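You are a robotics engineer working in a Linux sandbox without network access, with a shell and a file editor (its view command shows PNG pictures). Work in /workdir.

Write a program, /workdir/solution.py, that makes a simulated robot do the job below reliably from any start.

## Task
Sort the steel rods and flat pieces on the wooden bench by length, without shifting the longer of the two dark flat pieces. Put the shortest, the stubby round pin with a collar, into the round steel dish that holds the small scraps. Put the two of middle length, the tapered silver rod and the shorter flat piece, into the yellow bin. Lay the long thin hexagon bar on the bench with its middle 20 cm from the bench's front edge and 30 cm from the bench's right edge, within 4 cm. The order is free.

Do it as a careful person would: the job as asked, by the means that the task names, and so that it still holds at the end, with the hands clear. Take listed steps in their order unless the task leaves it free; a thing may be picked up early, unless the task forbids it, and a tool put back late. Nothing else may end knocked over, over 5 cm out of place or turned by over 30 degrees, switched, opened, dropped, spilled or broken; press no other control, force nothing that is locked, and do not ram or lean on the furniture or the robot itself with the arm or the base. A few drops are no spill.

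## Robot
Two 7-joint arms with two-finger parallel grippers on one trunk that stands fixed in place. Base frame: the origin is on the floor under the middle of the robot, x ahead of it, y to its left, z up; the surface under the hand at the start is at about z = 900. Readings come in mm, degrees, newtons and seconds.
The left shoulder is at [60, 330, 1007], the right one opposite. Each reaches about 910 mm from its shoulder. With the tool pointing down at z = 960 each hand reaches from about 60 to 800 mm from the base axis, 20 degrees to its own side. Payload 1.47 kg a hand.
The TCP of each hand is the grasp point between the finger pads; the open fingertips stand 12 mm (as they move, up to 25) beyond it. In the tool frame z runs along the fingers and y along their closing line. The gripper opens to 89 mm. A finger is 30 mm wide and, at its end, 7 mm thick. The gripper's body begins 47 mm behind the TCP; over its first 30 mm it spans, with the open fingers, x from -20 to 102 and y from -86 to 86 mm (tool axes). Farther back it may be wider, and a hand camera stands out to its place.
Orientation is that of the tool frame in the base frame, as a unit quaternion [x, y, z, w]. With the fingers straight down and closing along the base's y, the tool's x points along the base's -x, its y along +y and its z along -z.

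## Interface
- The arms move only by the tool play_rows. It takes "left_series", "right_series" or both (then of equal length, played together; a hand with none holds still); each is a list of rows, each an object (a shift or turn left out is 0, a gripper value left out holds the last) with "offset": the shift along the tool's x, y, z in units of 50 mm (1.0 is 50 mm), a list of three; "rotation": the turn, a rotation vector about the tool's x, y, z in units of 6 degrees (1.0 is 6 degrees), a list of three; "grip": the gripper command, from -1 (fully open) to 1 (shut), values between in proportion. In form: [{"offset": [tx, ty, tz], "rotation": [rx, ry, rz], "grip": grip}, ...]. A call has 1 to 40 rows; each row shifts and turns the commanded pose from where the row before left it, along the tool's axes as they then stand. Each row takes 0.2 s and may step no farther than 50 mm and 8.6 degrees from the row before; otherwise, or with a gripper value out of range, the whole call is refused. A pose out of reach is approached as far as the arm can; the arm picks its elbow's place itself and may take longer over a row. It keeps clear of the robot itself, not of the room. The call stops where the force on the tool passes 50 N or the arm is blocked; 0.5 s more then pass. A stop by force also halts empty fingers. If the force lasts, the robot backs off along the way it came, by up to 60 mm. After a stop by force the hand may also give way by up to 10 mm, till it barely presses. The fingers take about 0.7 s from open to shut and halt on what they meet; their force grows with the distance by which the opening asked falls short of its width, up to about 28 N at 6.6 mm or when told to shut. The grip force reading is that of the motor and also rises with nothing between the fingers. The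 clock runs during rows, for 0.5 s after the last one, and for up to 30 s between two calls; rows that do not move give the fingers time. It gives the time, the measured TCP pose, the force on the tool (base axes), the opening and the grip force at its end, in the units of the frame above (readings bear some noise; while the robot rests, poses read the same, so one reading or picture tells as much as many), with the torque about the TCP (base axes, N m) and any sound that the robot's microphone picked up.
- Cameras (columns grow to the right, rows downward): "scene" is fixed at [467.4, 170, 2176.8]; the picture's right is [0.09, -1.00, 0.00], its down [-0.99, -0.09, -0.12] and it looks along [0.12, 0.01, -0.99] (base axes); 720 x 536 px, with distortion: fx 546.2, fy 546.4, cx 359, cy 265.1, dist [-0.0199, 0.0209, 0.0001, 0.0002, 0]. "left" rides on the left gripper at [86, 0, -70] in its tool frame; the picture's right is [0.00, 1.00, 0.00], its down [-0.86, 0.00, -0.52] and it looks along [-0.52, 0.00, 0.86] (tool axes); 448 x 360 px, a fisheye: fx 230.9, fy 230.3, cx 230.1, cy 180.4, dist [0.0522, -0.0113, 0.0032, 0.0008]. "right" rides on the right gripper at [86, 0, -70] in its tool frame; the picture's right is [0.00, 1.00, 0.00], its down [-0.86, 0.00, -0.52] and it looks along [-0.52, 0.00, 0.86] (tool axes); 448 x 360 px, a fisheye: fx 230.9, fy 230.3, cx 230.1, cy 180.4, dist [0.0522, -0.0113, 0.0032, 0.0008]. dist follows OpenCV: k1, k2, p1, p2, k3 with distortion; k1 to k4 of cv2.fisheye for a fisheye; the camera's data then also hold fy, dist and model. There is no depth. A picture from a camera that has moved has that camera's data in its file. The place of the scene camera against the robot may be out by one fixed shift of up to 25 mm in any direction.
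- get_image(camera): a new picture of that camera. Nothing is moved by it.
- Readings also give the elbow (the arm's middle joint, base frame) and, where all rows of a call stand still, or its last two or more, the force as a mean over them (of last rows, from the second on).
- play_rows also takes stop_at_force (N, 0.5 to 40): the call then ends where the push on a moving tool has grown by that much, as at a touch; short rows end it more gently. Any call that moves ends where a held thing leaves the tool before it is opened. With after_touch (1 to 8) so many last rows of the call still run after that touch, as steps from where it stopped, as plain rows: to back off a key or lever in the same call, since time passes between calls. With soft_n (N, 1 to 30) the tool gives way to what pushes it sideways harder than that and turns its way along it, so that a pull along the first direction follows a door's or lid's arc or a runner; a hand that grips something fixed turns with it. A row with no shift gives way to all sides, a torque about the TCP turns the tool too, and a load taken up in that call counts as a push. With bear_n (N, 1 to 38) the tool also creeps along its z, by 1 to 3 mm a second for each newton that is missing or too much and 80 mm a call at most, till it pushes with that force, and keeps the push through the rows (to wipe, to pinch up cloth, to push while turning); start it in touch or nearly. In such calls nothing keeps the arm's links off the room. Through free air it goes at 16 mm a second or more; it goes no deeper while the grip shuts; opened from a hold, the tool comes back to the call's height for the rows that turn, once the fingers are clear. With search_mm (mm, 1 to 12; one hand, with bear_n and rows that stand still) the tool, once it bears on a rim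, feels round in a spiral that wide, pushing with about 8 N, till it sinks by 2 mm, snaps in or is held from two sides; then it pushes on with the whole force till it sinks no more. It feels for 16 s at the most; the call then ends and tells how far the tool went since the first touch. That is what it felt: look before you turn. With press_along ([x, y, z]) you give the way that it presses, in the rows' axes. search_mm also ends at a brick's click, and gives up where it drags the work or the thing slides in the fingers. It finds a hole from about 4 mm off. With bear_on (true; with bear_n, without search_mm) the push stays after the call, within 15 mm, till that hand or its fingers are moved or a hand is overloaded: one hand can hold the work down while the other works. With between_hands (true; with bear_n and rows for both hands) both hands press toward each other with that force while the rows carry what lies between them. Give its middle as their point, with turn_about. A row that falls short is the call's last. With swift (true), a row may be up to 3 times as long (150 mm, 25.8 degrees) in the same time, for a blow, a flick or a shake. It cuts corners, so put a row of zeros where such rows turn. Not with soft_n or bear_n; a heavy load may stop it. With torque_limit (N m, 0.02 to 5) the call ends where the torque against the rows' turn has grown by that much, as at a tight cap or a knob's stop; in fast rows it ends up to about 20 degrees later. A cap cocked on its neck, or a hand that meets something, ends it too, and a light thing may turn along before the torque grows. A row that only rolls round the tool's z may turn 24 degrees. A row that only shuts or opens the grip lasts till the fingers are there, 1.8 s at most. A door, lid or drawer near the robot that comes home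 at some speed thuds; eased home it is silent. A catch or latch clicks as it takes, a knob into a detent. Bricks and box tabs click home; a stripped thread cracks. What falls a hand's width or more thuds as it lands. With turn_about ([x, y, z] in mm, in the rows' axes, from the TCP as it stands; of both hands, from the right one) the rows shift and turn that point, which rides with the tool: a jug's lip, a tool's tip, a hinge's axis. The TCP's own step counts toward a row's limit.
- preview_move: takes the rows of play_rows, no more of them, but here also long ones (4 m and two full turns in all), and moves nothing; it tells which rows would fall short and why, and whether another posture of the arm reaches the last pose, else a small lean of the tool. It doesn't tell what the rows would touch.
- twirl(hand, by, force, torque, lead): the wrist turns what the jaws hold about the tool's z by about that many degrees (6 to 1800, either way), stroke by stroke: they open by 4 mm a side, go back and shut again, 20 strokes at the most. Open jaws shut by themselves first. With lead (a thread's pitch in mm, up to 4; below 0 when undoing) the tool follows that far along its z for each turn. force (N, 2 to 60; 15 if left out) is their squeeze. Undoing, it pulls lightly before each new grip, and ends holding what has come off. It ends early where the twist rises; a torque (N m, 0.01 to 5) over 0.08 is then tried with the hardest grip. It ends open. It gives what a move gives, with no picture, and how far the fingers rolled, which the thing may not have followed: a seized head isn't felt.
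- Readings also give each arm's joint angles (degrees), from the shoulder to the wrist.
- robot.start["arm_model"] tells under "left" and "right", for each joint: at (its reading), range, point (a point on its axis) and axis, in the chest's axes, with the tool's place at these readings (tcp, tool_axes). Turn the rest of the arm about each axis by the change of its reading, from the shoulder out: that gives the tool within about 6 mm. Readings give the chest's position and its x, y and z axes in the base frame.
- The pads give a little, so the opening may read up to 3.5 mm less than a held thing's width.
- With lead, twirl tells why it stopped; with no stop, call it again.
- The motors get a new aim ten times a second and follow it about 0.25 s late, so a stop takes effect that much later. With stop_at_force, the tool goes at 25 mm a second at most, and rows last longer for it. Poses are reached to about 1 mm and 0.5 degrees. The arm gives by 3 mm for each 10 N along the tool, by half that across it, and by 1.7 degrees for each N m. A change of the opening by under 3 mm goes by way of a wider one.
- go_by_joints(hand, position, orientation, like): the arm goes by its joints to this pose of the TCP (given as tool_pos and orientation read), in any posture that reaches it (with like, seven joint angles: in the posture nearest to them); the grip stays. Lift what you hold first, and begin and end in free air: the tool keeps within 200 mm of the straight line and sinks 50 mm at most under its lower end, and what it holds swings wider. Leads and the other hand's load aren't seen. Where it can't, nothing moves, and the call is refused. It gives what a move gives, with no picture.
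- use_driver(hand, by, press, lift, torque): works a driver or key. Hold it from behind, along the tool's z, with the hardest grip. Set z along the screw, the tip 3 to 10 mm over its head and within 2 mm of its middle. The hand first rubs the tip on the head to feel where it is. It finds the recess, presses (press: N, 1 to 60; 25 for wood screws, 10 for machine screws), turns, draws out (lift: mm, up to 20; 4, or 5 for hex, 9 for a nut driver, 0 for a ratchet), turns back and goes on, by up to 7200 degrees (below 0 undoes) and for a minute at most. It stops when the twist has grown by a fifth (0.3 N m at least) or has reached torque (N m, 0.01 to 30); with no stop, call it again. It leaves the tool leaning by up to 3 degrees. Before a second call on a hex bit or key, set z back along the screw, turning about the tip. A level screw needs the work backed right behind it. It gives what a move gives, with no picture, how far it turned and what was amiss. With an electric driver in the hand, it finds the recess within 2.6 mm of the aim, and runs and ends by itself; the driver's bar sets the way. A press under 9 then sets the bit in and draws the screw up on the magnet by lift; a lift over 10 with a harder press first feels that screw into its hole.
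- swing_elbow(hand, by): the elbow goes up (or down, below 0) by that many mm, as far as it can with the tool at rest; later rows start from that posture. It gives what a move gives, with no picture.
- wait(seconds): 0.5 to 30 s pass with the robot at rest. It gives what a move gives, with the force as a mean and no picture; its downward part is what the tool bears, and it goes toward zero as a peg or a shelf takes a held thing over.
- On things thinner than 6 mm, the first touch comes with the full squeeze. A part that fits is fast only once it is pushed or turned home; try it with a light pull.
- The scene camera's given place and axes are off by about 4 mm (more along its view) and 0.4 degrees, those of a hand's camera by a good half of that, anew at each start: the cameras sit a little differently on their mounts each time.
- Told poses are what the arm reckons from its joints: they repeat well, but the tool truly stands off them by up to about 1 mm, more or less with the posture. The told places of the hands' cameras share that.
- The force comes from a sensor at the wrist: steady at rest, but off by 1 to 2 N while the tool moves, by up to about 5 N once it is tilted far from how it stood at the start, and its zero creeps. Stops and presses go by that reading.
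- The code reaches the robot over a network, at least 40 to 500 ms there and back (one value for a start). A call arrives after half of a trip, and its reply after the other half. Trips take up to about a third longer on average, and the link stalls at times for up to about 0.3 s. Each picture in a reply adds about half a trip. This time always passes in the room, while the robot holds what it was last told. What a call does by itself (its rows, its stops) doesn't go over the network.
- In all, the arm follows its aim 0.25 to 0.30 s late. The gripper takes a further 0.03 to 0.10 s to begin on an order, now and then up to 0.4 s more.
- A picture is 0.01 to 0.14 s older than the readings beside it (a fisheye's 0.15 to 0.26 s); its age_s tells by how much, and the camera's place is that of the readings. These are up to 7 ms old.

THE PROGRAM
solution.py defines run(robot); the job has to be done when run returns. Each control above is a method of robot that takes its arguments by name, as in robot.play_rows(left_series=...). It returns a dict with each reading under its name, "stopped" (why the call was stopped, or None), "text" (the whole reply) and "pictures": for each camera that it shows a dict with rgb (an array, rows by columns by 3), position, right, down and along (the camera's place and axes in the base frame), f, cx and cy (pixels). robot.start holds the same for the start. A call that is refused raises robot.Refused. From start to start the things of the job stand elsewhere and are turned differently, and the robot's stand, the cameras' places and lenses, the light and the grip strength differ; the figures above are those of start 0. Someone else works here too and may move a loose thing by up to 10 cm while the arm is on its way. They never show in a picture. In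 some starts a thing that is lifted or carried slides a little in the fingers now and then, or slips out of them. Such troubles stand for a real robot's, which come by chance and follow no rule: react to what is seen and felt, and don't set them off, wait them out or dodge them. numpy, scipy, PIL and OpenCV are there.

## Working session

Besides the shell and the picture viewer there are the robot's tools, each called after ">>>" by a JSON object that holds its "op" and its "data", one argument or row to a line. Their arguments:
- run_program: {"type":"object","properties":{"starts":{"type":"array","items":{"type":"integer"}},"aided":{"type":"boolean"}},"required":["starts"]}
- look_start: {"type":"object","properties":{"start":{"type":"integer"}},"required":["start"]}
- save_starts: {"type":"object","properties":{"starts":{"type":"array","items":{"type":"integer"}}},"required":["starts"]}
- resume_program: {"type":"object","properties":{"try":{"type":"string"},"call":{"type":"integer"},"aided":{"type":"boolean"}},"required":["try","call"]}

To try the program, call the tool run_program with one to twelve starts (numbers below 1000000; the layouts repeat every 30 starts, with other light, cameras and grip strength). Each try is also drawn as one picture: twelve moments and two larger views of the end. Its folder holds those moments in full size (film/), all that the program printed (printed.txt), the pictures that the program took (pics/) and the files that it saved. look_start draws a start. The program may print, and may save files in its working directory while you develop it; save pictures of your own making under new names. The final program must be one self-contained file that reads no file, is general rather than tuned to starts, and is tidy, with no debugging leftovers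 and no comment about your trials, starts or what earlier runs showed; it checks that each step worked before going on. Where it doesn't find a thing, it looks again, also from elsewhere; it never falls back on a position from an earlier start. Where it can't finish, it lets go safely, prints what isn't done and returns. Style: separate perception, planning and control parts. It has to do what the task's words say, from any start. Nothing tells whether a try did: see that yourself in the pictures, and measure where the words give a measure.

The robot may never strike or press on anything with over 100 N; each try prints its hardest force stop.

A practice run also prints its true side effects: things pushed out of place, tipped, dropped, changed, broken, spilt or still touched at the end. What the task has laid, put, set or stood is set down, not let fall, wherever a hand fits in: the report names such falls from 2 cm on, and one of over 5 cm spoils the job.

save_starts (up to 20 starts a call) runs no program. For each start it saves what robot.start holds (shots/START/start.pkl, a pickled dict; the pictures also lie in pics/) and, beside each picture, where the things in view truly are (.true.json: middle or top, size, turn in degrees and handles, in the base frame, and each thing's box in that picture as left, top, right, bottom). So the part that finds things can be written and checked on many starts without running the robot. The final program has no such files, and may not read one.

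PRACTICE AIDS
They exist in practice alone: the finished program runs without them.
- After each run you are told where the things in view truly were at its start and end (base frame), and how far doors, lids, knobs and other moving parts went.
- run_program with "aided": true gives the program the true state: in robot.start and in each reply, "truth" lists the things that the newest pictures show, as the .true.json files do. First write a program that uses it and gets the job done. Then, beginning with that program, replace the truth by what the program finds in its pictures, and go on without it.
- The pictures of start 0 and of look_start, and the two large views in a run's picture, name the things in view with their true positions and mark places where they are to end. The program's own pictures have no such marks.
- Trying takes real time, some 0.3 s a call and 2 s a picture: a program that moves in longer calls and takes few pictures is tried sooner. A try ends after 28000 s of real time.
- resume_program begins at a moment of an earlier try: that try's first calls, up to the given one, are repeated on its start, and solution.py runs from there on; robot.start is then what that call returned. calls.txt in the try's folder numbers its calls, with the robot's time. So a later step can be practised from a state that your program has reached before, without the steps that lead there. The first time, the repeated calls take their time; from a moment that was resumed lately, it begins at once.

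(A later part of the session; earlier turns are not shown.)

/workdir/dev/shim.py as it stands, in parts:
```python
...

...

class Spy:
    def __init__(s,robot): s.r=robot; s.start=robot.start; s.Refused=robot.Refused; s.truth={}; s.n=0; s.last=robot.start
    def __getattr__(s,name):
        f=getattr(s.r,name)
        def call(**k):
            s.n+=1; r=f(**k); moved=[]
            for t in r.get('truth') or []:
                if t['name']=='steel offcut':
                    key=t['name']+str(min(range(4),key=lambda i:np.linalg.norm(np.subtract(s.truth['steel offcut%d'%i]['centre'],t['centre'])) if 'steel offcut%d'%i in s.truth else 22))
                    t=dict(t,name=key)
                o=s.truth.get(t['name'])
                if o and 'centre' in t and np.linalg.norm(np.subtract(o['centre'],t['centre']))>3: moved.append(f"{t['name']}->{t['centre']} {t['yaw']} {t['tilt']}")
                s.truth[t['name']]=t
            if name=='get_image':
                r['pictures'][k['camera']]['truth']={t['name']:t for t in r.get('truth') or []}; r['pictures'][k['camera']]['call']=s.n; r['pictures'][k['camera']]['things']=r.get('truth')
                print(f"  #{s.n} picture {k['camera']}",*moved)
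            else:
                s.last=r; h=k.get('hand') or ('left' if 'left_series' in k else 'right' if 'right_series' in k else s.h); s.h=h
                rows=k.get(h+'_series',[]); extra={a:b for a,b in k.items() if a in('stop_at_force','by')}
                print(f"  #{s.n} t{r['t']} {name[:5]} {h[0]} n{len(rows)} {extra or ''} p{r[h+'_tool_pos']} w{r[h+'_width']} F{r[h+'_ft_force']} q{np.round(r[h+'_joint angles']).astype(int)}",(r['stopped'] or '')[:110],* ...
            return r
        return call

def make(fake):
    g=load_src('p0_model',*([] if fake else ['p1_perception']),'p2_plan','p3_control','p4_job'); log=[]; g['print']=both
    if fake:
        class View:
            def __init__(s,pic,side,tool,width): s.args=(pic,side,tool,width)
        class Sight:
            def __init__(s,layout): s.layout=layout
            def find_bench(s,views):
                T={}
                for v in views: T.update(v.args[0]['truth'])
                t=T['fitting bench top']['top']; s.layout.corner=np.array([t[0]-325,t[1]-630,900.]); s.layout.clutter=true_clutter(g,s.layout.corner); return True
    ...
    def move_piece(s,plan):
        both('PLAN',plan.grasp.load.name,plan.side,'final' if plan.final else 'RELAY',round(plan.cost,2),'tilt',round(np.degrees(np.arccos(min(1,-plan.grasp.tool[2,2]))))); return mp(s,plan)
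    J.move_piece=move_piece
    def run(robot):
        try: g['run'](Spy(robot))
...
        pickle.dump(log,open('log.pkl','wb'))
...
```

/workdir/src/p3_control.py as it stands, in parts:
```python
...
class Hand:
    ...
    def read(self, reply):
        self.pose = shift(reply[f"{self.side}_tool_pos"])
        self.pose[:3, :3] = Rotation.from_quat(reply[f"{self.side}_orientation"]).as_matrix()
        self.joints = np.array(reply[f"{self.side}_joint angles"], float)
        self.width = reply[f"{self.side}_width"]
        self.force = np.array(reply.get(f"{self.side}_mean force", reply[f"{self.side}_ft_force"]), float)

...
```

>>> {"op": "run_program", "data": {
  "starts": [1,2,3,4,5,6],
  "aided": true
}}

```text
start 1: the program ran to its end; ended at 612 s after 412 calls; force stops 0; side effects: locating pin was dropped, not set down; locating pin was let fall 7 cm into its place; picture: runs/007_start1/film.png
truly, at the start (base frame, mm): locating pin middle [384.0, 316.0, 955.0], turned -65.0 degrees; scrap dish middle [731.0, 265.0, 921.0], turned -93.0 degrees; drift pin middle [599.0, 321.0, 914.0], turned 100.0 degrees; offcut bin middle [402.0, 509.0, 962.0], turned -123.0 degrees; sawn flat bar middle [503.0, 109.0, 912.0], turned -90.0 degrees; hexagon bar middle [470.0, -40.0, 910.0], turned 180.0 degrees; fitting bench top top [575.0, 80.0, 900.0], turned -90.0 degrees; flat bar middle [470.0, 140.0, 904.0], turned 180.0 degrees; lid middle [750.0, 40.0, 1019.0], turned 180.0 degrees
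truly, at the end (base frame, mm): locating pin middle [463.0, 324.0, 920.0], turned -59.0 degrees; scrap dish middle [731.0, 265.0, 921.0], turned -93.0 degrees; drift pin middle [599.0, 321.0, 914.0], turned 100.0 degrees; offcut bin middle [402.0, 509.0, 962.0], turned -123.0 degrees; sawn flat bar middle [403.0, 509.0, 909.0], turned 147.0 degrees; hexagon bar middle [470.0, -40.0, 910.0], turned 180.0 degrees; fitting bench top top [575.0, 80.0, 900.0], turned -90.0 degrees; flat bar middle [470.0, 140.0, 904.0], turned 180.0 degrees; vice jaw middle [255.0, 820.0, 970.0], slid to -0.0 (shut 0.0, open 80.0); vice screw bar middle [180.0, 820.0, 946.0], turned to -0.0 degrees (shut 0.0, open 200.0)
truly, parts that move: vice jaw slides from 0 (shut) to 80 (open) mm: -0 at the start, -0 to -0 on the way, -0 at the end; vice screw bar turns from 0 (shut) to 200 (open) degrees: -0 at the start, -0 to -0 on the way, -0 at the end
2] w88.8 F[0.2, 0.1, -0.8] q[-17 -44   0 124   5  76 -12] 
  #386 picture left
  #387 t574.0 go_by l n0  p[339.5, 485.1, 1209.5] w88.8 F[-0.3, -0.6, -0.7] q[-31 -39   0 116   3  86 -10] 
  #388 t575.4 go_by l n0  p[269.9, 560.5, 1220.3] w88.8 F[-0.4, -0.3, -0.6] q[-47 -33  -1 107   1  96  -8] 
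  #389 t577.0 go_by r n0  p[350.9, -467.4, 1211.9] w88.8 F[-0.5, 0.2, 0.4] q[-25 -36   0 112  -1  89   0] 
  #390 t579.2 go_by r n0  p[388.9, -348.2, 1206.1] w88.8 F[-0.2, 0.3, 0.3] q[ -1 -39   0 117  -4  83   8] 
  #391 t580.6 go_by r n0  p[376.7, -216.6, 1200.4] w88.8 F[-0.1, 0.1, 0.1] q[ 24 -42   0 123  -7  76  16] 
  #392 picture right
  #393 t582.6 go_by r n0  p[408.9, -359.6, 1198.4] w88.8 F[-0.5, 0.2, 0.5] q[ -5 -39   0 121   1  75  -4] 
  #394 t584.9 go_by r n0  p[378.2, -509.9, 1200.2] w88.8 F[-0.2, 0.1, 0.3] q[-34 -37  -1 119   9  74 -23] 
  #395 picture right
  #396 t586.9 go_by r n0  p[495.3, -469.6, 1157.5] w88.8 F[-0.2, 0.1, 0.4] q[-19 -27   0 124   6  52 -14] 
  #397 t588.5 go_by r n0  p[584.1, -368.2, 1111.4] w88.8 F[-0.1, -0.2, 0.4] q[ -5 -18   0 129   3  29  -5] 
  #398 picture right
  #399 t590.3 go_by r n0  p[602.2, -233.4, 1111.2] w88.8 F[0.1, -0.6, 0.4] q[ 10 -12   1 123  -8  30  12] 
  #400 t592.4 go_by r n0  p[585.2, -94.8, 1111.2] w88.8 F[0.0, 0.1, 0.6] q[ 25  -7   1 118 -18  32  28] 
  #401 picture right
  #402 t595.1 go_by r n0  p[569.6, -341.7, 1150.6] w88.8 F[0.2, 0.1, 0.3] q[  2 -15   0 114 -13  53  17] 
  #403 t597.3 go_by r n0  p[427.0, -520.2, 1189.4] w88.8 F[-0.4, 0.2, 0.2] q[-24 -25  -1 110  -6  75   4] 
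  #404 t599.5 go_by r n0  p[271.3, -559.9, 1220.1] w88.8 F[-0.4, 0.3, 0.4] q[-47 -32  -1 107   1  96  -8] 
  #405 t601.4 go_by l n0  p[449.8, 561.6, 1167.8] w88.8 F[-0.1, -0.2, -0.7] q[-36 -22   2 115   9  63 -16] 
  #406 t603.1 go_by l n0  p[584.6, 497.2, 1110.9] w88.8 F[0.1, 0.2, -1.0] q[-19 -12   0 123  14  30 -21] 
  #407 picture left
  #408 t604.9 go_by l n0  p[602.7, 363.5, 1109.8] w88.8 F[0.3, 0.5, -1.1] q[ -4 -14   0 125   2  30  -3] 
  #409 t607.0 go_by l n0  p[584.1, 212.6, 1111.0] w88.8 F[0.5, 0.3, -0.9] q[ 13 -15   1 126 -10  30  15] 
  #410 picture left
  #411 t609.2 go_by l n0  p[488.8, 472.0, 1163.5] w88.8 F[-0.3, -0.4, -1.1] q[-16 -24   0 117  -5  61   4] 
  #412 t611.7 go_by l n0  p[270.2, 560.5, 1220.4] w88.8 F[-0.1, -0.2, -0.6] q[-47 -33  -1 107   1  96  -8] 
Not done: the collared pin was not seen at its goal.
Not done: the tapered rod was not seen at its goal.
Not done: the hexagon bar was not seen at its goal.

start 2: the program ran to its end; ended at 290 s after 155 calls; force stops 0; side effects: none; picture: runs/007_start2/film.png
truly, at the start (base frame, mm): locating pin middle [727.0, 138.0, 955.0], turned 7.0 degrees; scrap dish middle [910.0, 146.0, 921.0], turned 163.0 degrees; drift pin middle [550.0, 70.0, 914.0], turned -90.0 degrees; offcut bin middle [569.0, 362.0, 962.0], turned 2.0 degrees; sawn flat bar middle [653.0, 9.0, 912.0], turned -90.0 degrees; hexagon bar middle [620.0, -140.0, 910.0], turned 180.0 degrees; fitting bench top top [725.0, -20.0, 900.0], turned -90.0 degrees; flat bar middle [620.0, 40.0, 904.0], turned 180.0 degrees
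truly, at the end (base frame, mm): locating pin middle [911.0, 146.0, 969.0], turned -1.0 degrees; scrap dish middle [910.0, 146.0, 921.0], turned 163.0 degrees; drift pin middle [571.0, 352.0, 928.0], turned -88.0 degrees; offcut bin middle [570.0, 360.0, 962.0], turned 2.0 degrees; sawn flat bar middle [570.0, 360.0, 909.0], turned -88.0 degrees; hexagon bar middle [600.0, -351.0, 910.0], turned 135.0 degrees; fitting bench top top [725.0, -20.0, 900.0], turned -90.0 degrees; flat bar middle [620.0, 40.0, 904.0], turned 180.0 degrees; vice screw bar middle [330.0, 720.0, 946.0], turned to -0.0 degrees (shut 0.0, open 200.0); vice jaw middle [405.0, 720.0, 970.0], slid to -0.0 (shut 0.0, open 80.0)
truly, parts that move: vice screw bar turns from 0 (shut) to 200 (open) degrees: -0 at the start, -0 to -0 on the way, -0 at the end; vice jaw slides from 0 (shut) to 80 (open) mm: -0 at the start, -0 to -0 on the way, -0 at the end
, 1204.9] w88.9 F[0.4, -0.3, -0.2] q[ 11 -32   1 113  -7  81  16] 
  #127 t244.8 go_by l n0  p[378.1, 102.6, 1200.3] w88.9 F[0.3, -0.6, -0.1] q[ 40 -31   1 116 -10  73  27] 
  #128 picture left
  #129 t248.0 go_by l n0  p[410.7, 264.5, 1199.6] w88.9 F[0.3, -0.4, -0.1] q[ 12 -38   0 120  -3  75   8] 
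  #130 t249.7 go_by l n0  p[376.6, 405.1, 1199.8] w88.9 F[0.4, -0.2, 0.0] q[-17 -45   0 124   5  76 -12] 
  #131 picture left
  #132 t252.2 go_by l n0  p[339.9, 485.2, 1208.9] w88.9 F[0.4, -0.3, 0.0] q[-31 -39   0 116   3  85 -10] 
  #133 t253.6 go_by l n0  p[269.7, 560.1, 1219.8] w88.9 F[0.2, -0.3, 0.0] q[-47 -33  -1 107   1  96  -8] 
  #134 t255.9 play_ r n1  p[270.2, -560.5, 1219.8] w88.9 F[-0.4, 0.2, 0.2] q[-47 -33  -1 107   1  96  -8] 
  #135 t257.9 go_by r n0  p[349.3, -467.1, 1212.2] w88.9 F[-0.3, -0.2, 0.6] q[-24 -36   0 112  -1  89   0] 
  #136 t259.7 go_by r n0  p[388.6, -347.8, 1205.6] w88.9 F[-0.3, 0.0, 0.8] q[  0 -39   0 118  -4  82   8] 
  #137 t261.4 go_by r n0  p[377.1, -216.0, 1199.9] w88.9 F[-0.3, -0.3, 0.4] q[ 23 -42   1 123  -6  76  16] 
  #138 picture right
  #139 t264.0 go_by r n0  p[409.1, -358.9, 1198.6] w88.9 F[-0.3, -0.1, 1.0] q[ -6 -39   0 121   2  75  -4] 
  #140 t265.9 go_by r n0  p[377.2, -510.6, 1199.9] w88.9 F[-0.3, 0.1, 0.7] q[-34 -37  -1 119   9  74 -23] 
  #141 picture right
  #142 t268.4 go_by r n0  p[564.2, -491.3, 1179.4] w88.9 F[-0.2, -0.8, 0.9] q[-20 -13   1 108   6  53 -14] 
  #143 t270.0 go_by r n0  p[734.0, -369.0, 1110.7] w88.9 F[-0.3, -0.4, 0.5] q[-4 11  1 97  2 32 -3] 
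  #144 picture right
  #145 t272.6 go_by r n0  p[734.5, -93.4, 1110.8] w88.9 F[-0.3, -0.5, 0.8] q[ 21  20   0  84 -13  37  20] 
  #146 picture right
  #147 t275.4 go_by r n0  p[571.0, -478.1, 1194.3] w88.9 F[-0.6, -0.2, 1.2] q[-12  -6  -2  96  -6  66   6] 
  #148 t277.2 go_by r n0  p[269.7, -560.3, 1220.3] w88.9 F[-0.4, 0.9, 0.1] q[-47 -33  -1 107   1  96  -8] 
  #149 t279.2 go_by l n0  p[503.9, 591.1, 1189.7] w88.9 F[0.3, -0.1, 0.1] q[-33  -9   0  99   5  67 -11] 
  #150 t281.7 go_by l n0  p[733.6, 498.2, 1110.6] w88.9 F[0.1, -0.2, 0.1] q[-16  15   1  91   9  34 -14] 
  #151 picture left
  #152 t284.2 go_by l n0  p[733.5, 211.8, 1111.3] w88.9 F[-0.7, -0.1, -0.2] q[10 13  0 94 -8 33 12] 
  #153 picture left
  #154 t287.6 go_by l n0  p[559.4, 499.2, 1183.2] w88.9 F[-0.1, 0.1, 0.3] q[-16  -9  -2 100  -4  63   2] 
  #155 t290.1 go_by l n0  p[270.7, 559.6, 1220.1] w88.9 F[0.2, -0.2, 0.1] q[-47 -33  -1 107   1  96  -8] 
All four pieces are at their goals.

start 3: the program ran to its end; ended at 503 s after 265 calls; force stops 0; side effects: none; picture: runs/007_start3/film.png
truly, at the start (base frame, mm): locating pin middle [549.0, 25.0, 955.0], turned -20.0 degrees; scrap dish middle [684.0, 210.0, 921.0], turned 81.0 degrees; drift pin middle [246.0, 254.0, 914.0], turned -71.0 degrees; offcut bin middle [343.0, 510.0, 962.0], turned 83.0 degrees; sawn flat bar middle [403.0, 59.0, 912.0], turned -90.0 degrees; hexagon bar middle [370.0, -90.0, 910.0], turned 180.0 degrees; fitting bench top top [475.0, 30.0, 900.0], turned -90.0 degrees; flat bar middle [370.0, 90.0, 904.0], turned 180.0 degrees; lid middle [650.0, -10.0, 1019.0], turned 180.0 degrees; tin of primer middle [650.0, -10.0, 958.0], turned 180.0 degrees
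truly, at the end (base frame, mm): locating pin middle [684.0, 210.0, 969.0], turned -27.0 degrees; scrap dish middle [684.0, 210.0, 921.0], turned 81.0 degrees; drift pin middle [335.0, 513.0, 928.0], turned -7.0 degrees; offcut bin middle [344.0, 512.0, 962.0], turned 83.0 degrees; sawn flat bar middle [344.0, 511.0, 909.0], turned -7.0 degrees; hexagon bar middle [350.0, -300.0, 910.0], turned 135.0 degrees; fitting bench top top [475.0, 30.0, 900.0], turned -90.0 degrees; flat bar middle [370.0, 90.0, 904.0], turned 180.0 degrees; vice jaw middle [155.0, 770.0, 970.0], slid to -0.0 (shut 0.0, open 80.0)
truly, parts that move: vice jaw slides from 0 (shut) to 80 (open) mm: -0 at the start, -0 to -0 on the way, -0 at the end; vice screw bar turns from 0 (shut) to 200 (open) degrees: -0 at the start, -0 to -0 on the way, -0 at the end
 n0  p[378.8, 307.9, 1196.6] w88.5 F[0.7, -0.1, -0.5] q[  5 -44   0 123  -1  78   3] 
  #238 t456.0 go_by l n0  p[342.1, 452.5, 1200.7] w88.5 F[0.9, 0.1, -0.6] q[-28 -47  -1 125   8  79 -20] 
  #239 picture left
  #240 t458.5 go_by l n0  p[270.1, 560.0, 1219.5] w88.5 F[0.1, 0.1, -0.5] q[-47 -33  -1 107   1  96  -8] 
  #241 t460.2 play_ r n1  p[269.7, -560.3, 1219.8] w88.9 F[-0.1, -0.1, 0.2] q[-47 -33  -1 107   1  96  -8] 
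  #242 t462.2 go_by r n0  p[351.1, -453.3, 1212.5] w88.9 F[0.0, 0.0, 0.2] q[-21 -36   0 112  -3  90   2] 
  #243 t464.1 go_by r n0  p[379.8, -305.8, 1205.3] w88.9 F[0.3, -0.1, 0.1] q[  8 -40   0 118  -6  84  14] 
  #244 t465.9 go_by r n0  p[342.7, -170.0, 1199.3] w88.9 F[0.5, -0.1, 0.0] q[ 36 -44   1 123 -10  78  25] 
  #245 picture right
  #246 t468.7 go_by r n0  p[376.0, -312.7, 1196.9] w88.9 F[0.3, 0.1, 0.4] q[  4 -45   0 124  -1  78   2] 
  #247 t470.7 go_by r n0  p[342.4, -461.7, 1200.3] w88.9 F[0.1, 0.0, 0.1] q[-30 -47  -1 125   8  78 -21] 
  #248 picture right
  #249 t473.2 go_by r n0  p[444.4, -457.3, 1158.9] w88.9 F[0.3, 0.1, 0.5] q[-22 -37   0 131   9  55 -18] 
  #250 t474.9 go_by r n0  p[524.7, -418.6, 1110.9] w88.9 F[0.6, 0.1, 0.1] q[-11 -28  -1 137   8  32 -13] 
  #251 picture right
  #252 t478.3 go_by r n0  p[543.0, -283.6, 1109.8] w88.9 F[0.3, 0.0, 0.2] q[  6 -25   0 134  -4  32   7] 
  #253 t480.0 go_by r n0  p[524.2, -143.4, 1111.2] w88.9 F[0.3, 0.1, 0.3] q[ 24 -22   0 132 -17  33  26] 
  #254 picture right
  #255 t483.5 go_by r n0  p[515.7, -360.2, 1147.1] w88.9 F[0.1, -0.1, 0.2] q[  0 -26   0 123 -11  54  14] 
  #256 t485.4 go_by r n0  p[409.0, -509.3, 1183.0] w88.9 F[0.4, -0.1, 0.3] q[-24 -29  -1 115  -5  75   3] 
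  #257 t487.9 go_by r n0  p[270.0, -559.7, 1220.0] w88.9 F[0.1, -0.3, 0.4] q[-47 -33  -1 107   1  96  -8] 
  #258 t490.0 go_by l n0  p[423.7, 534.3, 1163.7] w88.5 F[1.0, -0.1, -0.8] q[-33 -30   0 121   7  64 -13] 
  #259 t492.1 go_by l n0  p[524.5, 447.3, 1110.8] w88.5 F[1.5, 0.0, -0.8] q[-15 -27   0 136  12  32 -17] 
  #260 picture left
  #261 t495.4 go_by l n0  p[544.9, 306.9, 1109.3] w88.5 F[1.3, 0.1, -0.5] q[  3 -25   0 134  -2  32   3] 
  #262 t497.1 go_by l n0  p[523.4, 163.2, 1111.7] w88.5 F[1.4, 0.1, -0.3] q[ 22 -24   0 133 -16  33  24] 
  #263 picture left
  #264 t500.0 go_by l n0  p[465.1, 452.8, 1164.0] w88.5 F[0.9, 0.0, -1.1] q[-13 -28   0 120  -7  64   8] 
  #265 t502.8 go_by l n0  p[270.7, 559.2, 1220.0] w88.5 F[0.0, 0.1, -0.5] q[-47 -33  -1 107   1  96  -8] 
All four pieces are at their goals.

start 4: the program ran to its end; ended at 236 s after 166 calls; force stops 0; side effects: none; picture: runs/007_start4/film.png
truly, at the start (base frame, mm): locating pin middle [565.0, 284.0, 955.0], turned 94.0 degrees; scrap dish middle [830.0, 121.0, 921.0], turned 87.0 degrees; drift pin middle [419.0, 183.0, 914.0], turned -115.0 degrees; offcut bin middle [561.0, 430.0, 962.0], turned 73.0 degrees; sawn flat bar middle [603.0, 9.0, 912.0], turned -90.0 degrees; hexagon bar middle [570.0, -140.0, 910.0], turned -180.0 degrees; fitting bench top top [675.0, -20.0, 900.0], turned -90.0 degrees; flat bar middle [570.0, 40.0, 904.0], turned -180.0 degrees
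truly, at the end (base frame, mm): locating pin middle [830.0, 121.0, 969.0], turned 72.0 degrees; scrap dish middle [830.0, 121.0, 921.0], turned 87.0 degrees; drift pin middle [562.0, 430.0, 928.0], turned -17.0 degrees; offcut bin middle [561.0, 430.0, 962.0], turned 73.0 degrees; sawn flat bar middle [562.0, 430.0, 909.0], turned -17.0 degrees; hexagon bar middle [550.0, -351.0, 910.0], turned -135.0 degrees; fitting bench top top [675.0, -20.0, 900.0], turned -90.0 degrees; flat bar middle [570.0, 40.0, 904.0], turned -180.0 degrees; vice jaw middle [355.0, 720.0, 970.0], slid to -0.0 (shut 0.0, open 80.0); vice screw bar middle [280.0, 720.0, 946.0], turned to -0.0 degrees (shut 0.0, open 200.0)
truly, parts that move: vice jaw slides from 0 (shut) to 80 (open) mm: -0 at the start, -0 to -0 on the way, -0 at the end; vice screw bar turns from 0 (shut) to 200 (open) degrees: -0 at the start, -0 to -0 on the way, -0 at the end
.3] w88.7 F[0.0, -0.3, 0.1] q[ 11 -32   1 113  -7  81  16] 
  #138 t201.4 go_by l n0  p[377.9, 102.3, 1201.0] w88.7 F[-0.1, -0.2, 0.2] q[ 40 -32   1 116 -11  73  28] 
  #139 picture left
  #140 t203.8 go_by l n0  p[411.6, 264.1, 1199.6] w88.7 F[0.0, -0.3, -0.1] q[ 12 -38   0 120  -3  75   8] 
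  #141 t205.1 go_by l n0  p[377.0, 405.0, 1199.9] w88.7 F[0.0, -0.4, -0.2] q[-17 -45   0 124   6  76 -12] 
  #142 picture left
  #143 t206.5 go_by l n0  p[339.4, 484.8, 1208.8] w88.7 F[-0.1, -0.5, 0.0] q[-31 -39   0 116   3  85 -10] 
  #144 t207.6 go_by l n0  p[269.1, 560.2, 1220.6] w88.7 F[0.1, 0.1, -0.3] q[-47 -33  -1 107   1  96  -8] 
  #145 t209.5 play_ r n1  p[269.8, -560.3, 1220.3] w88.7 F[0.3, 0.3, -0.2] q[-47 -33  -1 107   1  96  -8] 
  #146 t211.1 go_by r n0  p[349.9, -467.5, 1212.3] w88.7 F[0.1, 0.1, 0.4] q[-25 -36   0 112  -1  89   0] 
  #147 t212.4 go_by r n0  p[388.7, -347.7, 1206.2] w88.7 F[0.0, 0.2, 0.1] q[  0 -39   0 117  -4  83   8] 
  #148 t213.6 go_by r n0  p[377.2, -216.7, 1200.2] w88.7 F[0.2, 0.5, -0.1] q[ 23 -42   1 122  -7  76  16] 
  #149 picture right
  #150 t215.2 go_by r n0  p[408.5, -359.4, 1197.8] w88.7 F[0.5, -0.2, -0.1] q[ -6 -40   0 121   2  75  -4] 
  #151 t216.6 go_by r n0  p[377.2, -510.8, 1200.1] w88.7 F[0.2, 0.0, 0.5] q[-34 -36  -1 119  10  74 -24] 
  #152 picture right
  #153 t218.0 go_by r n0  p[532.2, -487.6, 1173.3] w88.7 F[0.2, 0.1, 0.2] q[-19 -18  -1 114   6  54 -14] 
  #154 t219.4 go_by r n0  p[684.1, -368.7, 1110.5] w88.7 F[0.2, 0.0, 0.3] q[-12   2   8 109   2  30  -3] 
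  #155 picture right
  #156 t221.9 go_by r n0  p[684.1, -95.7, 1110.3] w88.7 F[0.1, 0.3, 0.3] q[ 22  10   1  98 -15  34  22] 
  #157 picture right
  #158 t223.7 go_by r n0  p[549.4, -470.8, 1183.4] w88.7 F[0.4, 0.4, 0.4] q[-12 -11  -1 102  -7  64   7] 
  #159 t225.9 go_by r n0  p[270.7, -560.2, 1219.8] w88.7 F[0.0, 0.3, 0.0] q[-47 -33  -1 107   1  96  -8] 
  #160 t228.4 go_by l n0  p[491.6, 580.4, 1179.3] w88.7 F[-0.3, -0.2, -0.2] q[-32 -14  -1 105   6  64 -13] 
  #161 t229.8 go_by l n0  p[683.6, 497.8, 1110.2] w88.7 F[-0.1, 0.0, -0.2] q[-22   6   6 103  10  32 -16] 
  #162 picture left
  #163 t231.5 go_by l n0  p[683.2, 212.8, 1110.9] w88.7 F[-0.2, 0.4, -0.2] q[  9   3   3 107  -9  30  13] 
  #164 picture left
  #165 t234.0 go_by l n0  p[524.5, 498.6, 1177.1] w88.7 F[-0.4, -0.3, -0.2] q[-19 -15   0 107  -3  63   2] 
  #166 t236.2 go_by l n0  p[270.8, 559.7, 1219.8] w88.7 F[-0.3, -0.1, 0.3] q[-47 -33  -1 107   1  96  -8] 
All four pieces are at their goals.

start 5: the program ran to its end; ended at 633 s after 460 calls; force stops 0; side effects: none; picture: runs/007_start5/film.png
truly, at the start (base frame, mm): locating pin middle [574.0, 293.0, 955.0], turned 157.0 degrees; scrap dish middle [784.0, 180.0, 921.0], turned -112.0 degrees; drift pin middle [298.0, 237.0, 914.0], turned -58.0 degrees; offcut bin middle [448.0, 494.0, 962.0], turned -77.0 degrees; sawn flat bar middle [503.0, 59.0, 912.0], turned -90.0 degrees; hexagon bar middle [470.0, -90.0, 910.0], turned -180.0 degrees; fitting bench top top [575.0, 30.0, 900.0], turned -90.0 degrees; flat bar middle [470.0, 90.0, 904.0], turned -180.0 degrees
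truly, at the end (base frame, mm): locating pin middle [443.0, 12.0, 920.0], turned -122.0 degrees; scrap dish middle [784.0, 180.0, 921.0], turned -112.0 degrees; drift pin middle [298.0, 237.0, 914.0], turned -58.0 degrees; offcut bin middle [448.0, 494.0, 962.0], turned -77.0 degrees; sawn flat bar middle [503.0, 59.0, 912.0], turned -89.0 degrees; hexagon bar middle [470.0, -90.0, 910.0], turned -180.0 degrees; fitting bench top top [575.0, 30.0, 900.0], turned -90.0 degrees; flat bar middle [470.0, 90.0, 904.0], turned 180.0 degrees; vice jaw middle [255.0, 770.0, 970.0], slid to -0.0 (shut 0.0, open 80.0); vice screw bar middle [180.0, 770.0, 946.0], turned to -0.0 degrees (shut 0.0, open 200.0)
truly, parts that move: vice jaw slides from 0 (shut) to 80 (open) mm: -0 at the start, -0 to -0 on the way, -0 at the end; vice screw bar turns from 0 (shut) to 200 (open) degrees: -0 at the start, -0 to -0 on the way, -0 at the end
  #442 picture right
  #443 t607.3 play_ r n14 {'stop_at_force': 4.0} p[439.9, 10.2, 958.0] w50.7 F[-1.5, 1.4, 0.3] q[ 38  -7   3 137  23  22 143] stopped in row 11 (right hand): the force on the tool changed by as much as was asked; the commanded pose now 
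  #444 t608.7 play_ r n4  p[441.7, 8.4, 998.0] w50.7 F[-1.0, 0.2, 0.0] q[ 36 -10   3 134  20  30 147] 
  #445 picture right
  #446 t611.7 play_ r n14 {'stop_at_force': 4.0} p[441.5, 9.1, 959.7] w50.7 F[-1.5, 1.2, 0.4] q[ 37  -7   3 137  24  23 143] stopped in row 11 (right hand): the force on the tool changed by as much as was asked; the commanded pose now 
  #447 t613.1 play_ r n4  p[440.7, 8.1, 998.3] w50.7 F[-1.0, 0.4, 0.1] q[ 36 -11   4 134  20  29 146] 
  #448 picture right
  #449 t616.1 play_ r n14 {'stop_at_force': 4.0} p[440.5, 8.1, 959.6] w50.7 F[-1.8, 1.7, 0.3] q[ 37  -7   4 138  24  22 142] stopped in row 11 (right hand): the force on the tool changed by as much as was asked; the commanded pose now 
  #450 t617.5 play_ r n4  p[440.8, 6.8, 997.4] w50.7 F[-0.9, 0.6, 0.0] q[ 35 -11   4 134  21  29 146] 
  #451 picture right
  #452 t620.5 play_ r n14 {'stop_at_force': 4.0} p[440.7, 7.8, 959.8] w50.7 F[-1.6, 1.1, 0.3] q[ 36  -7   4 137  24  23 142] stopped in row 11 (right hand): the force on the tool changed by as much as was asked; the commanded pose now 
  #453 t621.9 play_ r n4  p[440.2, 7.1, 998.1] w50.7 F[-0.9, 0.6, 0.0] q[ 34 -11   5 134  21  30 146] 
  #454 picture right
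  #455 t624.9 play_ r n14 {'stop_at_force': 4.0} p[440.2, 7.3, 959.6] w50.7 F[-1.2, 0.5, 0.3] q[ 35  -7   5 137  25  23 142] stopped in row 11 (right hand): the force on the tool changed by as much as was asked; the commanded pose now 
  #456 t626.3 play_ r n4  p[440.5, 7.9, 998.0] w50.7 F[-1.2, 0.5, 0.1] q[ 34 -11   6 134  21  29 146] 
Trying again: the collared pin could not be grasped.
  #457 t628.0 go_by r n0  p[511.0, -148.6, 1055.3] w50.7 F[-1.1, 0.6, 0.2] q[ 17 -16   1 128  16  45 109] 
  #458 t629.7 go_by r n0  p[503.4, -333.5, 1116.4] w50.7 F[-0.7, 0.2, 0.2] q[ -5 -22   0 121  10  62  70] 
  #459 t631.4 go_by r n0  p[409.2, -486.5, 1172.8] w50.7 F[-0.4, 0.3, 0.4] q[-27 -27   0 113   5  80  29] 
  #460 t633.1 go_by r n0  p[269.6, -560.0, 1220.2] w50.7 F[-0.1, -0.1, -0.1] q[-47 -33  -1 107   1  96  -8] 
Not done: the collared pin was not seen at its goal.
Not done: the shorter flat piece was not seen at its goal.
Not done: the tapered rod was not seen at its goal.
Not done: the hexagon bar was not seen at its goal.

start 6: the program ran to its end; ended at 358 s after 207 calls; force stops 0; side effects: none; picture: runs/007_start6/film.png
truly, at the start (base frame, mm): locating pin middle [451.0, 334.0, 955.0], turned 24.0 degrees; scrap dish middle [773.0, 232.0, 921.0], turned -122.0 degrees; drift pin middle [351.0, 296.0, 914.0], turned -84.0 degrees; offcut bin middle [408.0, 541.0, 962.0], turned 98.0 degrees; sawn flat bar middle [453.0, 109.0, 912.0], turned -90.0 degrees; hexagon bar middle [420.0, -40.0, 910.0], turned 180.0 degrees; fitting bench top top [525.0, 80.0, 900.0], turned -90.0 degrees; flat bar middle [420.0, 140.0, 904.0], turned 180.0 degrees; lid middle [700.0, 40.0, 1019.0], turned 180.0 degrees
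truly, at the end (base frame, mm): locating pin middle [773.0, 232.0, 969.0], turned 32.0 degrees; scrap dish middle [773.0, 232.0, 921.0], turned -122.0 degrees; drift pin middle [408.0, 541.0, 928.0], turned 8.0 degrees; offcut bin middle [408.0, 541.0, 962.0], turned 98.0 degrees; sawn flat bar middle [408.0, 541.0, 909.0], turned 8.0 degrees; hexagon bar middle [400.0, -250.0, 910.0], turned 135.0 degrees; fitting bench top top [525.0, 80.0, 900.0], turned -90.0 degrees; flat bar middle [420.0, 140.0, 904.0], turned 180.0 degrees; vice jaw middle [205.0, 820.0, 970.0], slid to -0.0 (shut 0.0, open 80.0)
truly, parts that move: vice jaw slides from 0 (shut) to 80 (open) mm: -0 at the start, -0 to -0 on the way, -0 at the end; vice screw bar turns from 0 (shut) to 200 (open) degrees: -0 at the start, -0 to -0 on the way, -0 at the end
6, 1199.9] w88.7 F[-0.5, -0.4, 0.0] q[-42 -46   0 124  12  80 -28] 
  #180 picture left
  #181 t316.6 go_by l n0  p[269.8, 559.8, 1219.8] w88.7 F[-0.3, 0.1, -0.1] q[-52 -33   1 107   3  96 -10] 
  #182 t318.9 play_ r n1  p[270.0, -559.4, 1219.6] w88.3 F[-0.1, -0.2, 0.2] q[-47 -33  -1 107   1  96  -8] 
  #183 t320.8 go_by r n0  p[356.7, -443.0, 1212.6] w88.3 F[0.4, -0.3, 0.0] q[-18 -35   0 111  -3  91   5] 
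  #184 t322.5 go_by r n0  p[380.8, -281.2, 1205.0] w88.3 F[0.3, -0.4, 0.2] q[ 15 -39   0 117  -8  85  18] 
  #185 t324.4 go_by r n0  p[318.1, -122.5, 1199.8] w88.3 F[0.5, -0.2, -0.1] q[ 45 -42   2 122 -12  79  31] 
  #186 picture right
  #187 t326.8 go_by r n0  p[351.6, -230.4, 1198.0] w88.3 F[0.1, -0.3, 0.1] q[ 22 -46   0 124  -6  80  15] 
  #188 t328.3 go_by r n0  p[348.3, -330.8, 1198.1] w88.3 F[0.2, -0.2, 0.0] q[  0 -50   0 126   0  81  -1] 
  #189 t329.9 go_by r n0  p[317.1, -414.3, 1200.4] w88.3 F[0.1, -0.2, -0.1] q[-24 -54   0 128   7  82 -17] 
  #190 picture right
  #191 t332.4 go_by r n0  p[448.1, -447.0, 1170.6] w88.3 F[0.2, -0.1, 0.4] q[-22 -37   0 129  11  57 -18] 
  #192 t334.2 go_by r n0  p[554.3, -467.3, 1110.7] w88.3 F[-0.1, -0.5, -0.1] q[-19 -20   2 130  14  31 -20] 
  #193 picture right
  #194 t336.5 go_by r n0  p[572.9, -338.5, 1109.8] w88.3 F[0.3, 0.0, -0.1] q[ -1 -20   0 130   0  31  -1] 
  #195 t338.1 go_by r n0  p[553.8, -192.3, 1110.9] w88.3 F[0.3, -0.4, 0.0] q[ 16 -20   1 130 -13  31  19] 
  #196 picture right
  #197 t341.5 go_by r n0  p[472.1, -466.4, 1164.6] w88.3 F[0.4, -0.4, 0.0] q[-16 -26   0 118  -6  64   5] 
  #198 t343.3 go_by r n0  p[270.4, -558.9, 1220.5] w88.3 F[0.2, -0.5, 0.1] q[-47 -33  -1 107   1  96  -8] 
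  #199 t345.3 go_by l n0  p[441.7, 524.1, 1163.5] w88.7 F[-0.2, -0.2, -0.2] q[-30 -28   1 120   4  63  -9] 
  #200 t347.1 go_by l n0  p[554.3, 399.1, 1110.7] w88.7 F[-1.1, -0.1, 0.1] q[ -8 -23   0 133   6  30  -9] 
  #201 picture left
  #202 t349.4 go_by l n0  p[573.0, 268.1, 1110.6] w88.7 F[-0.8, -0.2, 0.5] q[  7 -19   1 129  -5  31   8] 
  #203 t351.7 go_by l n0  p[555.5, 114.6, 1111.1] w88.7 F[-0.9, 0.2, 0.4] q[ 25 -14   1 124 -18  32  28] 
  #204 picture left
  #205 t354.1 go_by l n0  p[542.9, 354.9, 1149.5] w88.7 F[-0.9, 0.0, -0.1] q[  1 -20   0 119 -12  53  15] 
  #206 t356.4 go_by l n0  p[423.2, 512.3, 1185.0] w88.7 F[-0.6, -0.2, -0.1] q[-23 -27   0 113  -6  74   4] 
  #207 t358.0 go_by l n0  p[270.3, 559.4, 1220.4] w88.7 F[-0.5, 0.1, 0.0] q[-47 -33  -1 107   1  96  -7] 
All four pieces are at their goals.
```

```bash
cd /workdir && python - <<'E'
p='dev/shim.py'; s=open(p).read()
s=s.replace("class Spy:","""import builtins
def print(*a,**k):
    k.pop('file',None)
    with open('trace.txt','a') as f: builtins.print(*a,file=f,**k)
def both(*a):
    print(*a); builtins.print(*a)

class Spy:""")
s=s.replace("log=[]\n","log=[]; g['print']=both\n",1)
s=s.replace("except Exception: traceback.print_exc(file=sys.stdout)","except Exception: both(traceback.format_exc())")
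s=s.replace("print('PLAN',","both('PLAN',")
open(p,'w').write(s)
E
f(){ sed -e 's/steel offcut[0-9]->[^s]*//g; s/the force on the tool changed.*pose now/FORCE/' runs/$1/printed.txt | cut -c1-230; }
f 007_start1 | grep -n -v "^  #" | grep -v "in hand" | head -30; f 007_start1 | awk '/PLAN/{c++} c==1' | head -50
```

```text
32:PLAN collared pin left final 1.98 tilt 40
48:Trying again: the collared pin has slipped from the fingers.
80:PLAN collared pin left final 5.86 tilt 38
101:Trying again: the collared pin could not be grasped.
133:PLAN shorter flat piece left final 4.07 tilt 0
166:PLAN collared pin left final 2.95 tilt 45
189:Trying again: the collared pin could not be grasped.
219:PLAN collared pin left final 2.95 tilt 45
240:Trying again: the collared pin could not be grasped.
272:PLAN collared pin left final 2.95 tilt 45
293:Trying again: the collared pin could not be grasped.
325:PLAN collared pin left final 2.95 tilt 45
346:Trying again: the collared pin could not be grasped.
376:PLAN collared pin left final 2.95 tilt 45
397:Trying again: the collared pin could not be grasped.
431:Not done: the collared pin was not seen at its goal.
432:Not done: the tapered rod was not seen at its goal.
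433:Not done: the hexagon bar was not seen at its goal.
PLAN collared pin left final 1.98 tilt 40
  #32 t48.2 play_ l n1  p[624.9, 162.9, 1110.9] w58.0 F[0.8, 0.5, -0.6] q[ 16  -5   2 116 -13  30  19] 
  #33 t49.9 go_by l n0  p[517.0, 158.4, 1080.6] w58.0 F[0.4, 0.2, -0.6] q[ 25 -17   1 126 -22  47  47] 
  #34 t51.4 go_by l n0  p[414.8, 201.1, 1058.2] w58.0 F[0.0, -0.1, -0.8] q[ 33 -30   2 137 -30  66  76] 
  #35 t52.9 go_by l n0  p[345.4, 265.4, 1051.6] w58.0 F[-0.3, -0.2, -1.3] q[ 42 -42   2 146 -39  82 103] 
  #36 t54.0 play_ l n2  p[345.1, 265.5, 1016.4] w58.0 F[-0.6, -0.2, -1.4] q[ 41 -42   2 151 -40  78 106] 
  #37 picture left
  #38 t58.9 play_ l n17 {'stop_at_force': 4.0} p[376.2, 306.3, 955.1] w58.0 F[-0.5, -0.2, -1.5] q[ 36 -38  -7 159 -50  64 109] 
  #39 picture left
  #40 t60.5 play_ l n1  p[376.0, 306.2, 955.2] w23.7 F[-0.8, 0.2, -1.4] q[ 36 -38  -7 159 -50  64 109] 
  #41 t61.7 wait l n0  p[376.1, 306.2, 955.2] w23.7 F[-0.8, 0.1, -1.4] q[ 36 -38  -7 159 -50  64 109] 
  #42 t63.7 play_ l n6  p[376.4, 306.5, 994.9] w23.7 F[-0.5, -0.1, -5.8] q[ 36 -41  -5 155 -47  70 103]  locating pin->[384.0, 316.0, 995.0] -65.0 0
  #43 t64.9 wait l n0  p[376.4, 306.6, 994.7] w23.7 F[-0.6, -0.1, -5.8] q[ 36 -41  -6 155 -47  70 103] 
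  #44 picture left
    in hand off [-0.1  0.2 -0.5] tilt 0
  #45 t66.9 go_by l n0  p[416.7, 276.1, 998.2] w0.0 F[-0.3, -0.1, -1.2] q[ 24 -34   0 150 -38  56  84]  locating pin->[468.0, 317.0, 920.0] -59.0 92
Trying again: the collared pin has slipped from the fingers.
  #46 t68.5 play_ l n1  p[416.7, 276.5, 997.9] w88.8 F[-0.4, 0.0, -1.3] q[ 24 -34   0 150 -38  56  84] 
  #47 t70.1 go_by l n0  p[420.3, 193.6, 1092.7] w88.8 F[0.2, 0.0, -0.9] q[ 34 -33  -1 134 -26  65  58] 
  #48 t71.6 go_by l n0  p[378.0, 102.3, 1201.2] w88.8 F[0.8, 0.5, -0.2] q[ 40 -31   1 115 -11  74  28] 
  #49 picture left
  #50 t73.6 go_by l n0  p[410.6, 265.6, 1199.4] w88.8 F[0.8, 0.9, -0.4] q[ 12 -38   0 120  -3  75   8] 
  #51 t75.2 go_by l n0  p[376.4, 405.6, 1199.9] w88.8 F[0.3, 0.3, -0.7] q[-17 -45   0 124   5  76 -12] 
  #52 picture left
  #53 t77.1 go_by l n0  p[339.1, 485.7, 1209.1] w88.8 F[0.2, -0.1, -0.5] q[-31 -39   0 116   3  85 -10] 
  #54 t78.5 go_by l n0  p[269.4, 560.4, 1220.3] w88.8 F[0.2, -0.1, -0.6] q[-47 -33  -1 107   1  96  -8] 
  #55 t80.1 go_by r n0  p[350.5, -467.3, 1212.5] w88.8 F[0.1, 0.0, 0.1] q[-24 -36   0 112  -2  89   0] 
  #56 t82.3 go_by r n0  p[388.7, -347.0, 1205.7] w88.8 F[0.1, -0.2, 0.2] q[ -1 -39   0 118  -4  82   8] 
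  #57 t83.7 go_by r n0  p[377.1, -216.7, 1200.3] w88.8 F[0.3, 0.0, 0.2] q[ 24 -42   0 123  -7  76  16] 
  #58 picture right
  #59 t85.7 go_by r n0  p[408.6, -359.0, 1198.1] w88.8 F[0.4, 0.0, 0.4] q[ -5 -39   0 121   2  75  -4] 
  #60 t87.4 go_by r n0  p[377.5, -510.4, 1200.0] w88.8 F[0.3, 0.2, 0.2] q[-34 -37  -1 119   9  74 -24] 
  #61 picture right
  #62 t89.5 go_by r n0  p[494.7, -470.1, 1157.7] w88.8 F[0.3, -0.2, 0.6] q[-20 -27   0 124   6  52 -14] 
  #63 t91.7 go_by r n0  p[584.1, -370.1, 1111.7] w88.8 F[0.6, -0.5, 0.5] q[ -5 -18   0 128   3  30  -5] 
  #64 picture right
  #65 t93.6 go_by r n0  p[600.9, -234.3, 1111.4] w88.8 F[0.3, -0.3, 0.3] q[ 10 -13   1 123  -7  30  11] 
  #66 t95.7 go_by r n0  p[584.6, -94.8, 1110.5] w88.8 F[0.4, -0.4, 0.3] q[ 25  -7   1 118 -18  32  28] 
  #67 picture right
  #68 t98.4 go_by r n0  p[569.2, -341.6, 1150.2] w88.8 F[0.3, -0.3, 0.4] q[  2 -15   0 114 -13  53  17] 
  #69 t99.9 go_by r n0  p[427.4, -519.6, 1188.8] w88.8 F[-0.2, -0.1, 0.2] q[-24 -25  -1 110  -5  75   3] 
  #70 t102.1 go_by r n0  p[269.8, -560.1, 1220.4] w88.8 F[-0.1, 0.3, 0.2] q[-47 -33  -1 107   1  96  -8] 
  #71 t103.9 go_by l n0  p[449.3, 562.1, 1168.1] w88.8 F[0.3, 0.1, -0.7] q[-36 -22   2 115   9  64 -16] 
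  #72 t105.5 go_by l n0  p[584.4, 497.2, 1110.7] w88.8 F[0.2, 0.4, -1.1] q[-19 -12   0 123  14  30 -21] 
  #73 picture left
  #74 t108.1 go_by l n0  p[602.5, 363.6, 1109.7] w88.8 F[0.5, 0.4, -0.7] q[ -4 -14   0 124   3  30  -4] 
  #75 t109.4 go_by l n0  p[583.8, 211.6, 1110.6] w88.8 F[0.7, 0.3, -0.6] q[ 13 -15   0 126 -11  30  16] 
  #76 picture left
```

```bash
cd /workdir; f(){ sed -e 's/steel offcut[0-9]->[^s]*//g; s/the force on the tool changed.*pose now/FORCE/' runs/$1/printed.txt | cut -c1-230; }
f 007_start5 | awk '/PLAN/{c++} c==1' | head -24;  for s in 2 3 4 6; do echo "== $s"; f 007_start$s | grep -E "^[A-Z]|left the|slip|in hand off" | tr '\n' ';' | sed 's/    in hand off//g' | cut -c1-900; echo; done
```

```text
PLAN collared pin left final 2.2 tilt 40
  #32 t42.8 play_ l n1  p[623.9, 162.5, 1110.8] w58.0 F[0.3, 0.0, -0.1] q[  8  -5   9 116 -12  30  19] 
  #33 t44.3 go_by l n0  p[573.1, 214.6, 1078.7] w58.0 F[0.2, 0.0, -0.2] q[ 16 -14   0 128 -26  32  40] 
  #34 t45.5 go_by l n0  p[514.1, 269.9, 1038.6] w58.0 F[-0.2, -0.7, -0.3] q[ 12 -25   2 142 -39  34  62] 
  #35 t46.5 play_ l n2  p[513.9, 270.1, 1003.7] w58.0 F[0.3, 0.0, 0.1] q[  9 -22   3 146 -44  29  68] 
  #36 picture left
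  #37 t51.0 play_ l n17 {'stop_at_force': 4.0} p[562.7, 288.4, 943.4] w58.0 F[0.3, 0.1, -0.3] q[  2  -7   4 140 -61  19  80] 
  #38 picture left
  #39 t52.3 play_ l n1  p[562.5, 288.3, 943.3] w23.6 F[0.3, -0.2, -0.2] q[  2  -7   4 140 -61  19  80] 
  #40 t53.3 wait l n0  p[562.5, 288.3, 943.3] w23.6 F[0.3, -0.4, -0.2] q[  2  -7   4 140 -61  19  80] 
  #41 t55.1 play_ l n6  p[562.3, 289.1, 982.5] w23.9 F[0.0, 0.0, -4.4] q[  4 -11   3 139 -49  23  69]  locating pin->[576.0, 294.0, 964.0] 160.0 5
  #42 t56.2 wait l n0  p[562.1, 288.5, 982.6] w23.9 F[0.3, 0.3, -4.7] q[  4 -11   3 139 -49  23  69] 
  #43 picture left
    in hand off [-18.1   1.   24.8] tilt 5
Trying again: there is no way to set the collared pin down as planned.
  #44 t57.5 play_ l n2  p[562.2, 288.6, 1017.5] w23.9 F[0.0, 0.3, -4.7] q[  6 -14   2 137 -42  28  62]  locating pin->[576.0, 294.0, 999.0] 160.0 5
  #45 t58.6 go_by l n0  p[524.4, 206.8, 1028.6] w23.9 F[0.0, 0.2, -4.7] q[ 19 -20  -1 141 -34  28  50]  locating pin->[538.0, 208.0, 1010.0] 145.0 7
  #46 t59.7 go_by l n0  p[464.3, 123.8, 1039.4] w23.9 F[0.2, 0.4, -4.4] q[ 31 -28  -2 146 -25  27  35]  locating pin->[478.0, 121.0, 1021.0] 126.0 8
  #47 t60.8 go_by l n0  p[390.8, 58.1, 1047.8] w23.9 F[0.2, 0.2, -4.5] q[ 40 -35   1 151 -10  27  16]  locating pin->[402.0, 51.0, 1029.0] 107.0 7
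  #48 t61.9 go_by l n0  p[310.9, 10.6, 1056.0] w23.9 F[0.3, 0.6, -0.2] q[ 51 -42   1 155   1  26   0]  locating pin->[371.0, -58.0, 931.0] 56.0 81
  #49 t63.0 play_ l n2  p[311.2, 11.9, 1026.9] w0.0 F[0.5, -0.1, -0.1] q[ 51 -40   1 159   1  21  -1] stopped in row 2 (left hand): the held thing left the tool; the commanded pose is now the measured one locating pin->[442.0, 14.
  #50 t64.1 wait l n0  p[311.1, 11.9, 1027.0] w0.0 F[0.3, 0.1, 0.1] q[ 51 -40   1 159   1  21  -1] 
the collared pin has slipped from the fingers.
  #51 t65.5 play_ l n1  p[311.1, 11.9, 1027.0] w88.7 F[0.2, 0.0, 0.1] q[ 51 -40   1 159   1  21  -1] 
== 2
PLAN collared pin left final 2.44 tilt 45; [0.2 0.6 0.7] tilt 0; [-0.5 -0.   0.8] tilt 0;PLAN shorter flat piece left final 4.68 tilt 7; [ 0.5 -0.5 -0.2] tilt 4; [ 0.2 -0.2  0.2] tilt 20;PLAN tapered rod left final 1.65 tilt 0; [0.4 0.1 0.2] tilt 0; [ 1.5 -0.2  0.8] tilt 0;PLAN hexagon bar right final 0.0 tilt 0; [-0.9  0.8  0.9] tilt 0; [-0.2 -0.1  0.7] tilt 1;All four pieces are at their goals.;

== 3
PLAN collared pin right final 2.05 tilt 40; [ 0.2 -0.2  0.2] tilt 0; [ 0.1 -0.   0.5] tilt 0;PLAN shorter flat piece left final 4.07 tilt 0; [-0.3  0.3  0.7] tilt 4; [ 0.7 -0.4  0. ] tilt 20;PLAN tapered rod left final 2.05 tilt 14; [ 0.2  0.  -0.3] tilt 0;  #103 t205.2 play_ l n2  p[233.2, 289.1, 1007.3] w0.0 F[0.0, -0.2, -0.6] q[ 27 -55   0 151 -10  94 -44] stopped in row 2 (left hand): the held thing left the tool; the commanded pose is now the measured one drift pin->[248.0, 255;Trying again: the tapered rod has slipped from the fingers.;PLAN tapered rod left final 2.05 tilt 14; [-0.3  0.1 -0.1] tilt 0;Trying again: the tapered rod has slipped from the fingers.;PLAN tapered rod left final 2.85 tilt 22; [ 0.8 -0.5  0.8] tilt 120; [ 1.3 -0.3  1. ] tilt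 120;PLAN hexagon bar right final 0.0 tilt 0; [-0.3 -0.1  1.7] tilt 0; [-0.8  0.3  1.9] tilt 0;All four pieces are at their goals.;

== 4
PLAN collared pin left final 1.35 tilt 40; [-0.2  0.1 -0.3] tilt 0; [-0.5 -0.1 -0.1] tilt 0;PLAN shorter flat piece left final 4.07 tilt 0; [-0.1 -0.4  0.4] tilt 3; [ 0.2  0.1 -0.1] tilt 20;PLAN tapered rod left final 1.75 tilt 7; [ 0.   0.1 -0.1] tilt 0; [0.5 0.6 1.1] tilt 0;PLAN hexagon bar right final 0.0 tilt 0; [ 0.1 -0.5  1.2] tilt 0; [-0.4  0.4  1. ] tilt 0;All four pieces are at their goals.;

== 6
PLAN collared pin left final 2.44 tilt 40; [-0.1  0.3  0.2] tilt 0; [-0.5  0.4  0.3] tilt 0;PLAN shorter flat piece left final 4.07 tilt 0; [-0.5 -0.1  0. ] tilt 4;Trying again: the shorter flat piece has slipped from the fingers.;PLAN shorter flat piece left final 4.02 tilt 0; [-0.7  0.6  0.5] tilt 0; [-1.2  0.4  0.5] tilt 20;PLAN tapered rod left final 1.75 tilt 7; [-0.6  1.   0.2] tilt 0; [-0.9 -0.7  1.3] tilt 0;PLAN hexagon bar right final 0.0 tilt 0; [-0.5 -0.2  1.3] tilt 0; [-0.8  0.3  0.2] tilt 0;All four pieces are at their goals.;
```

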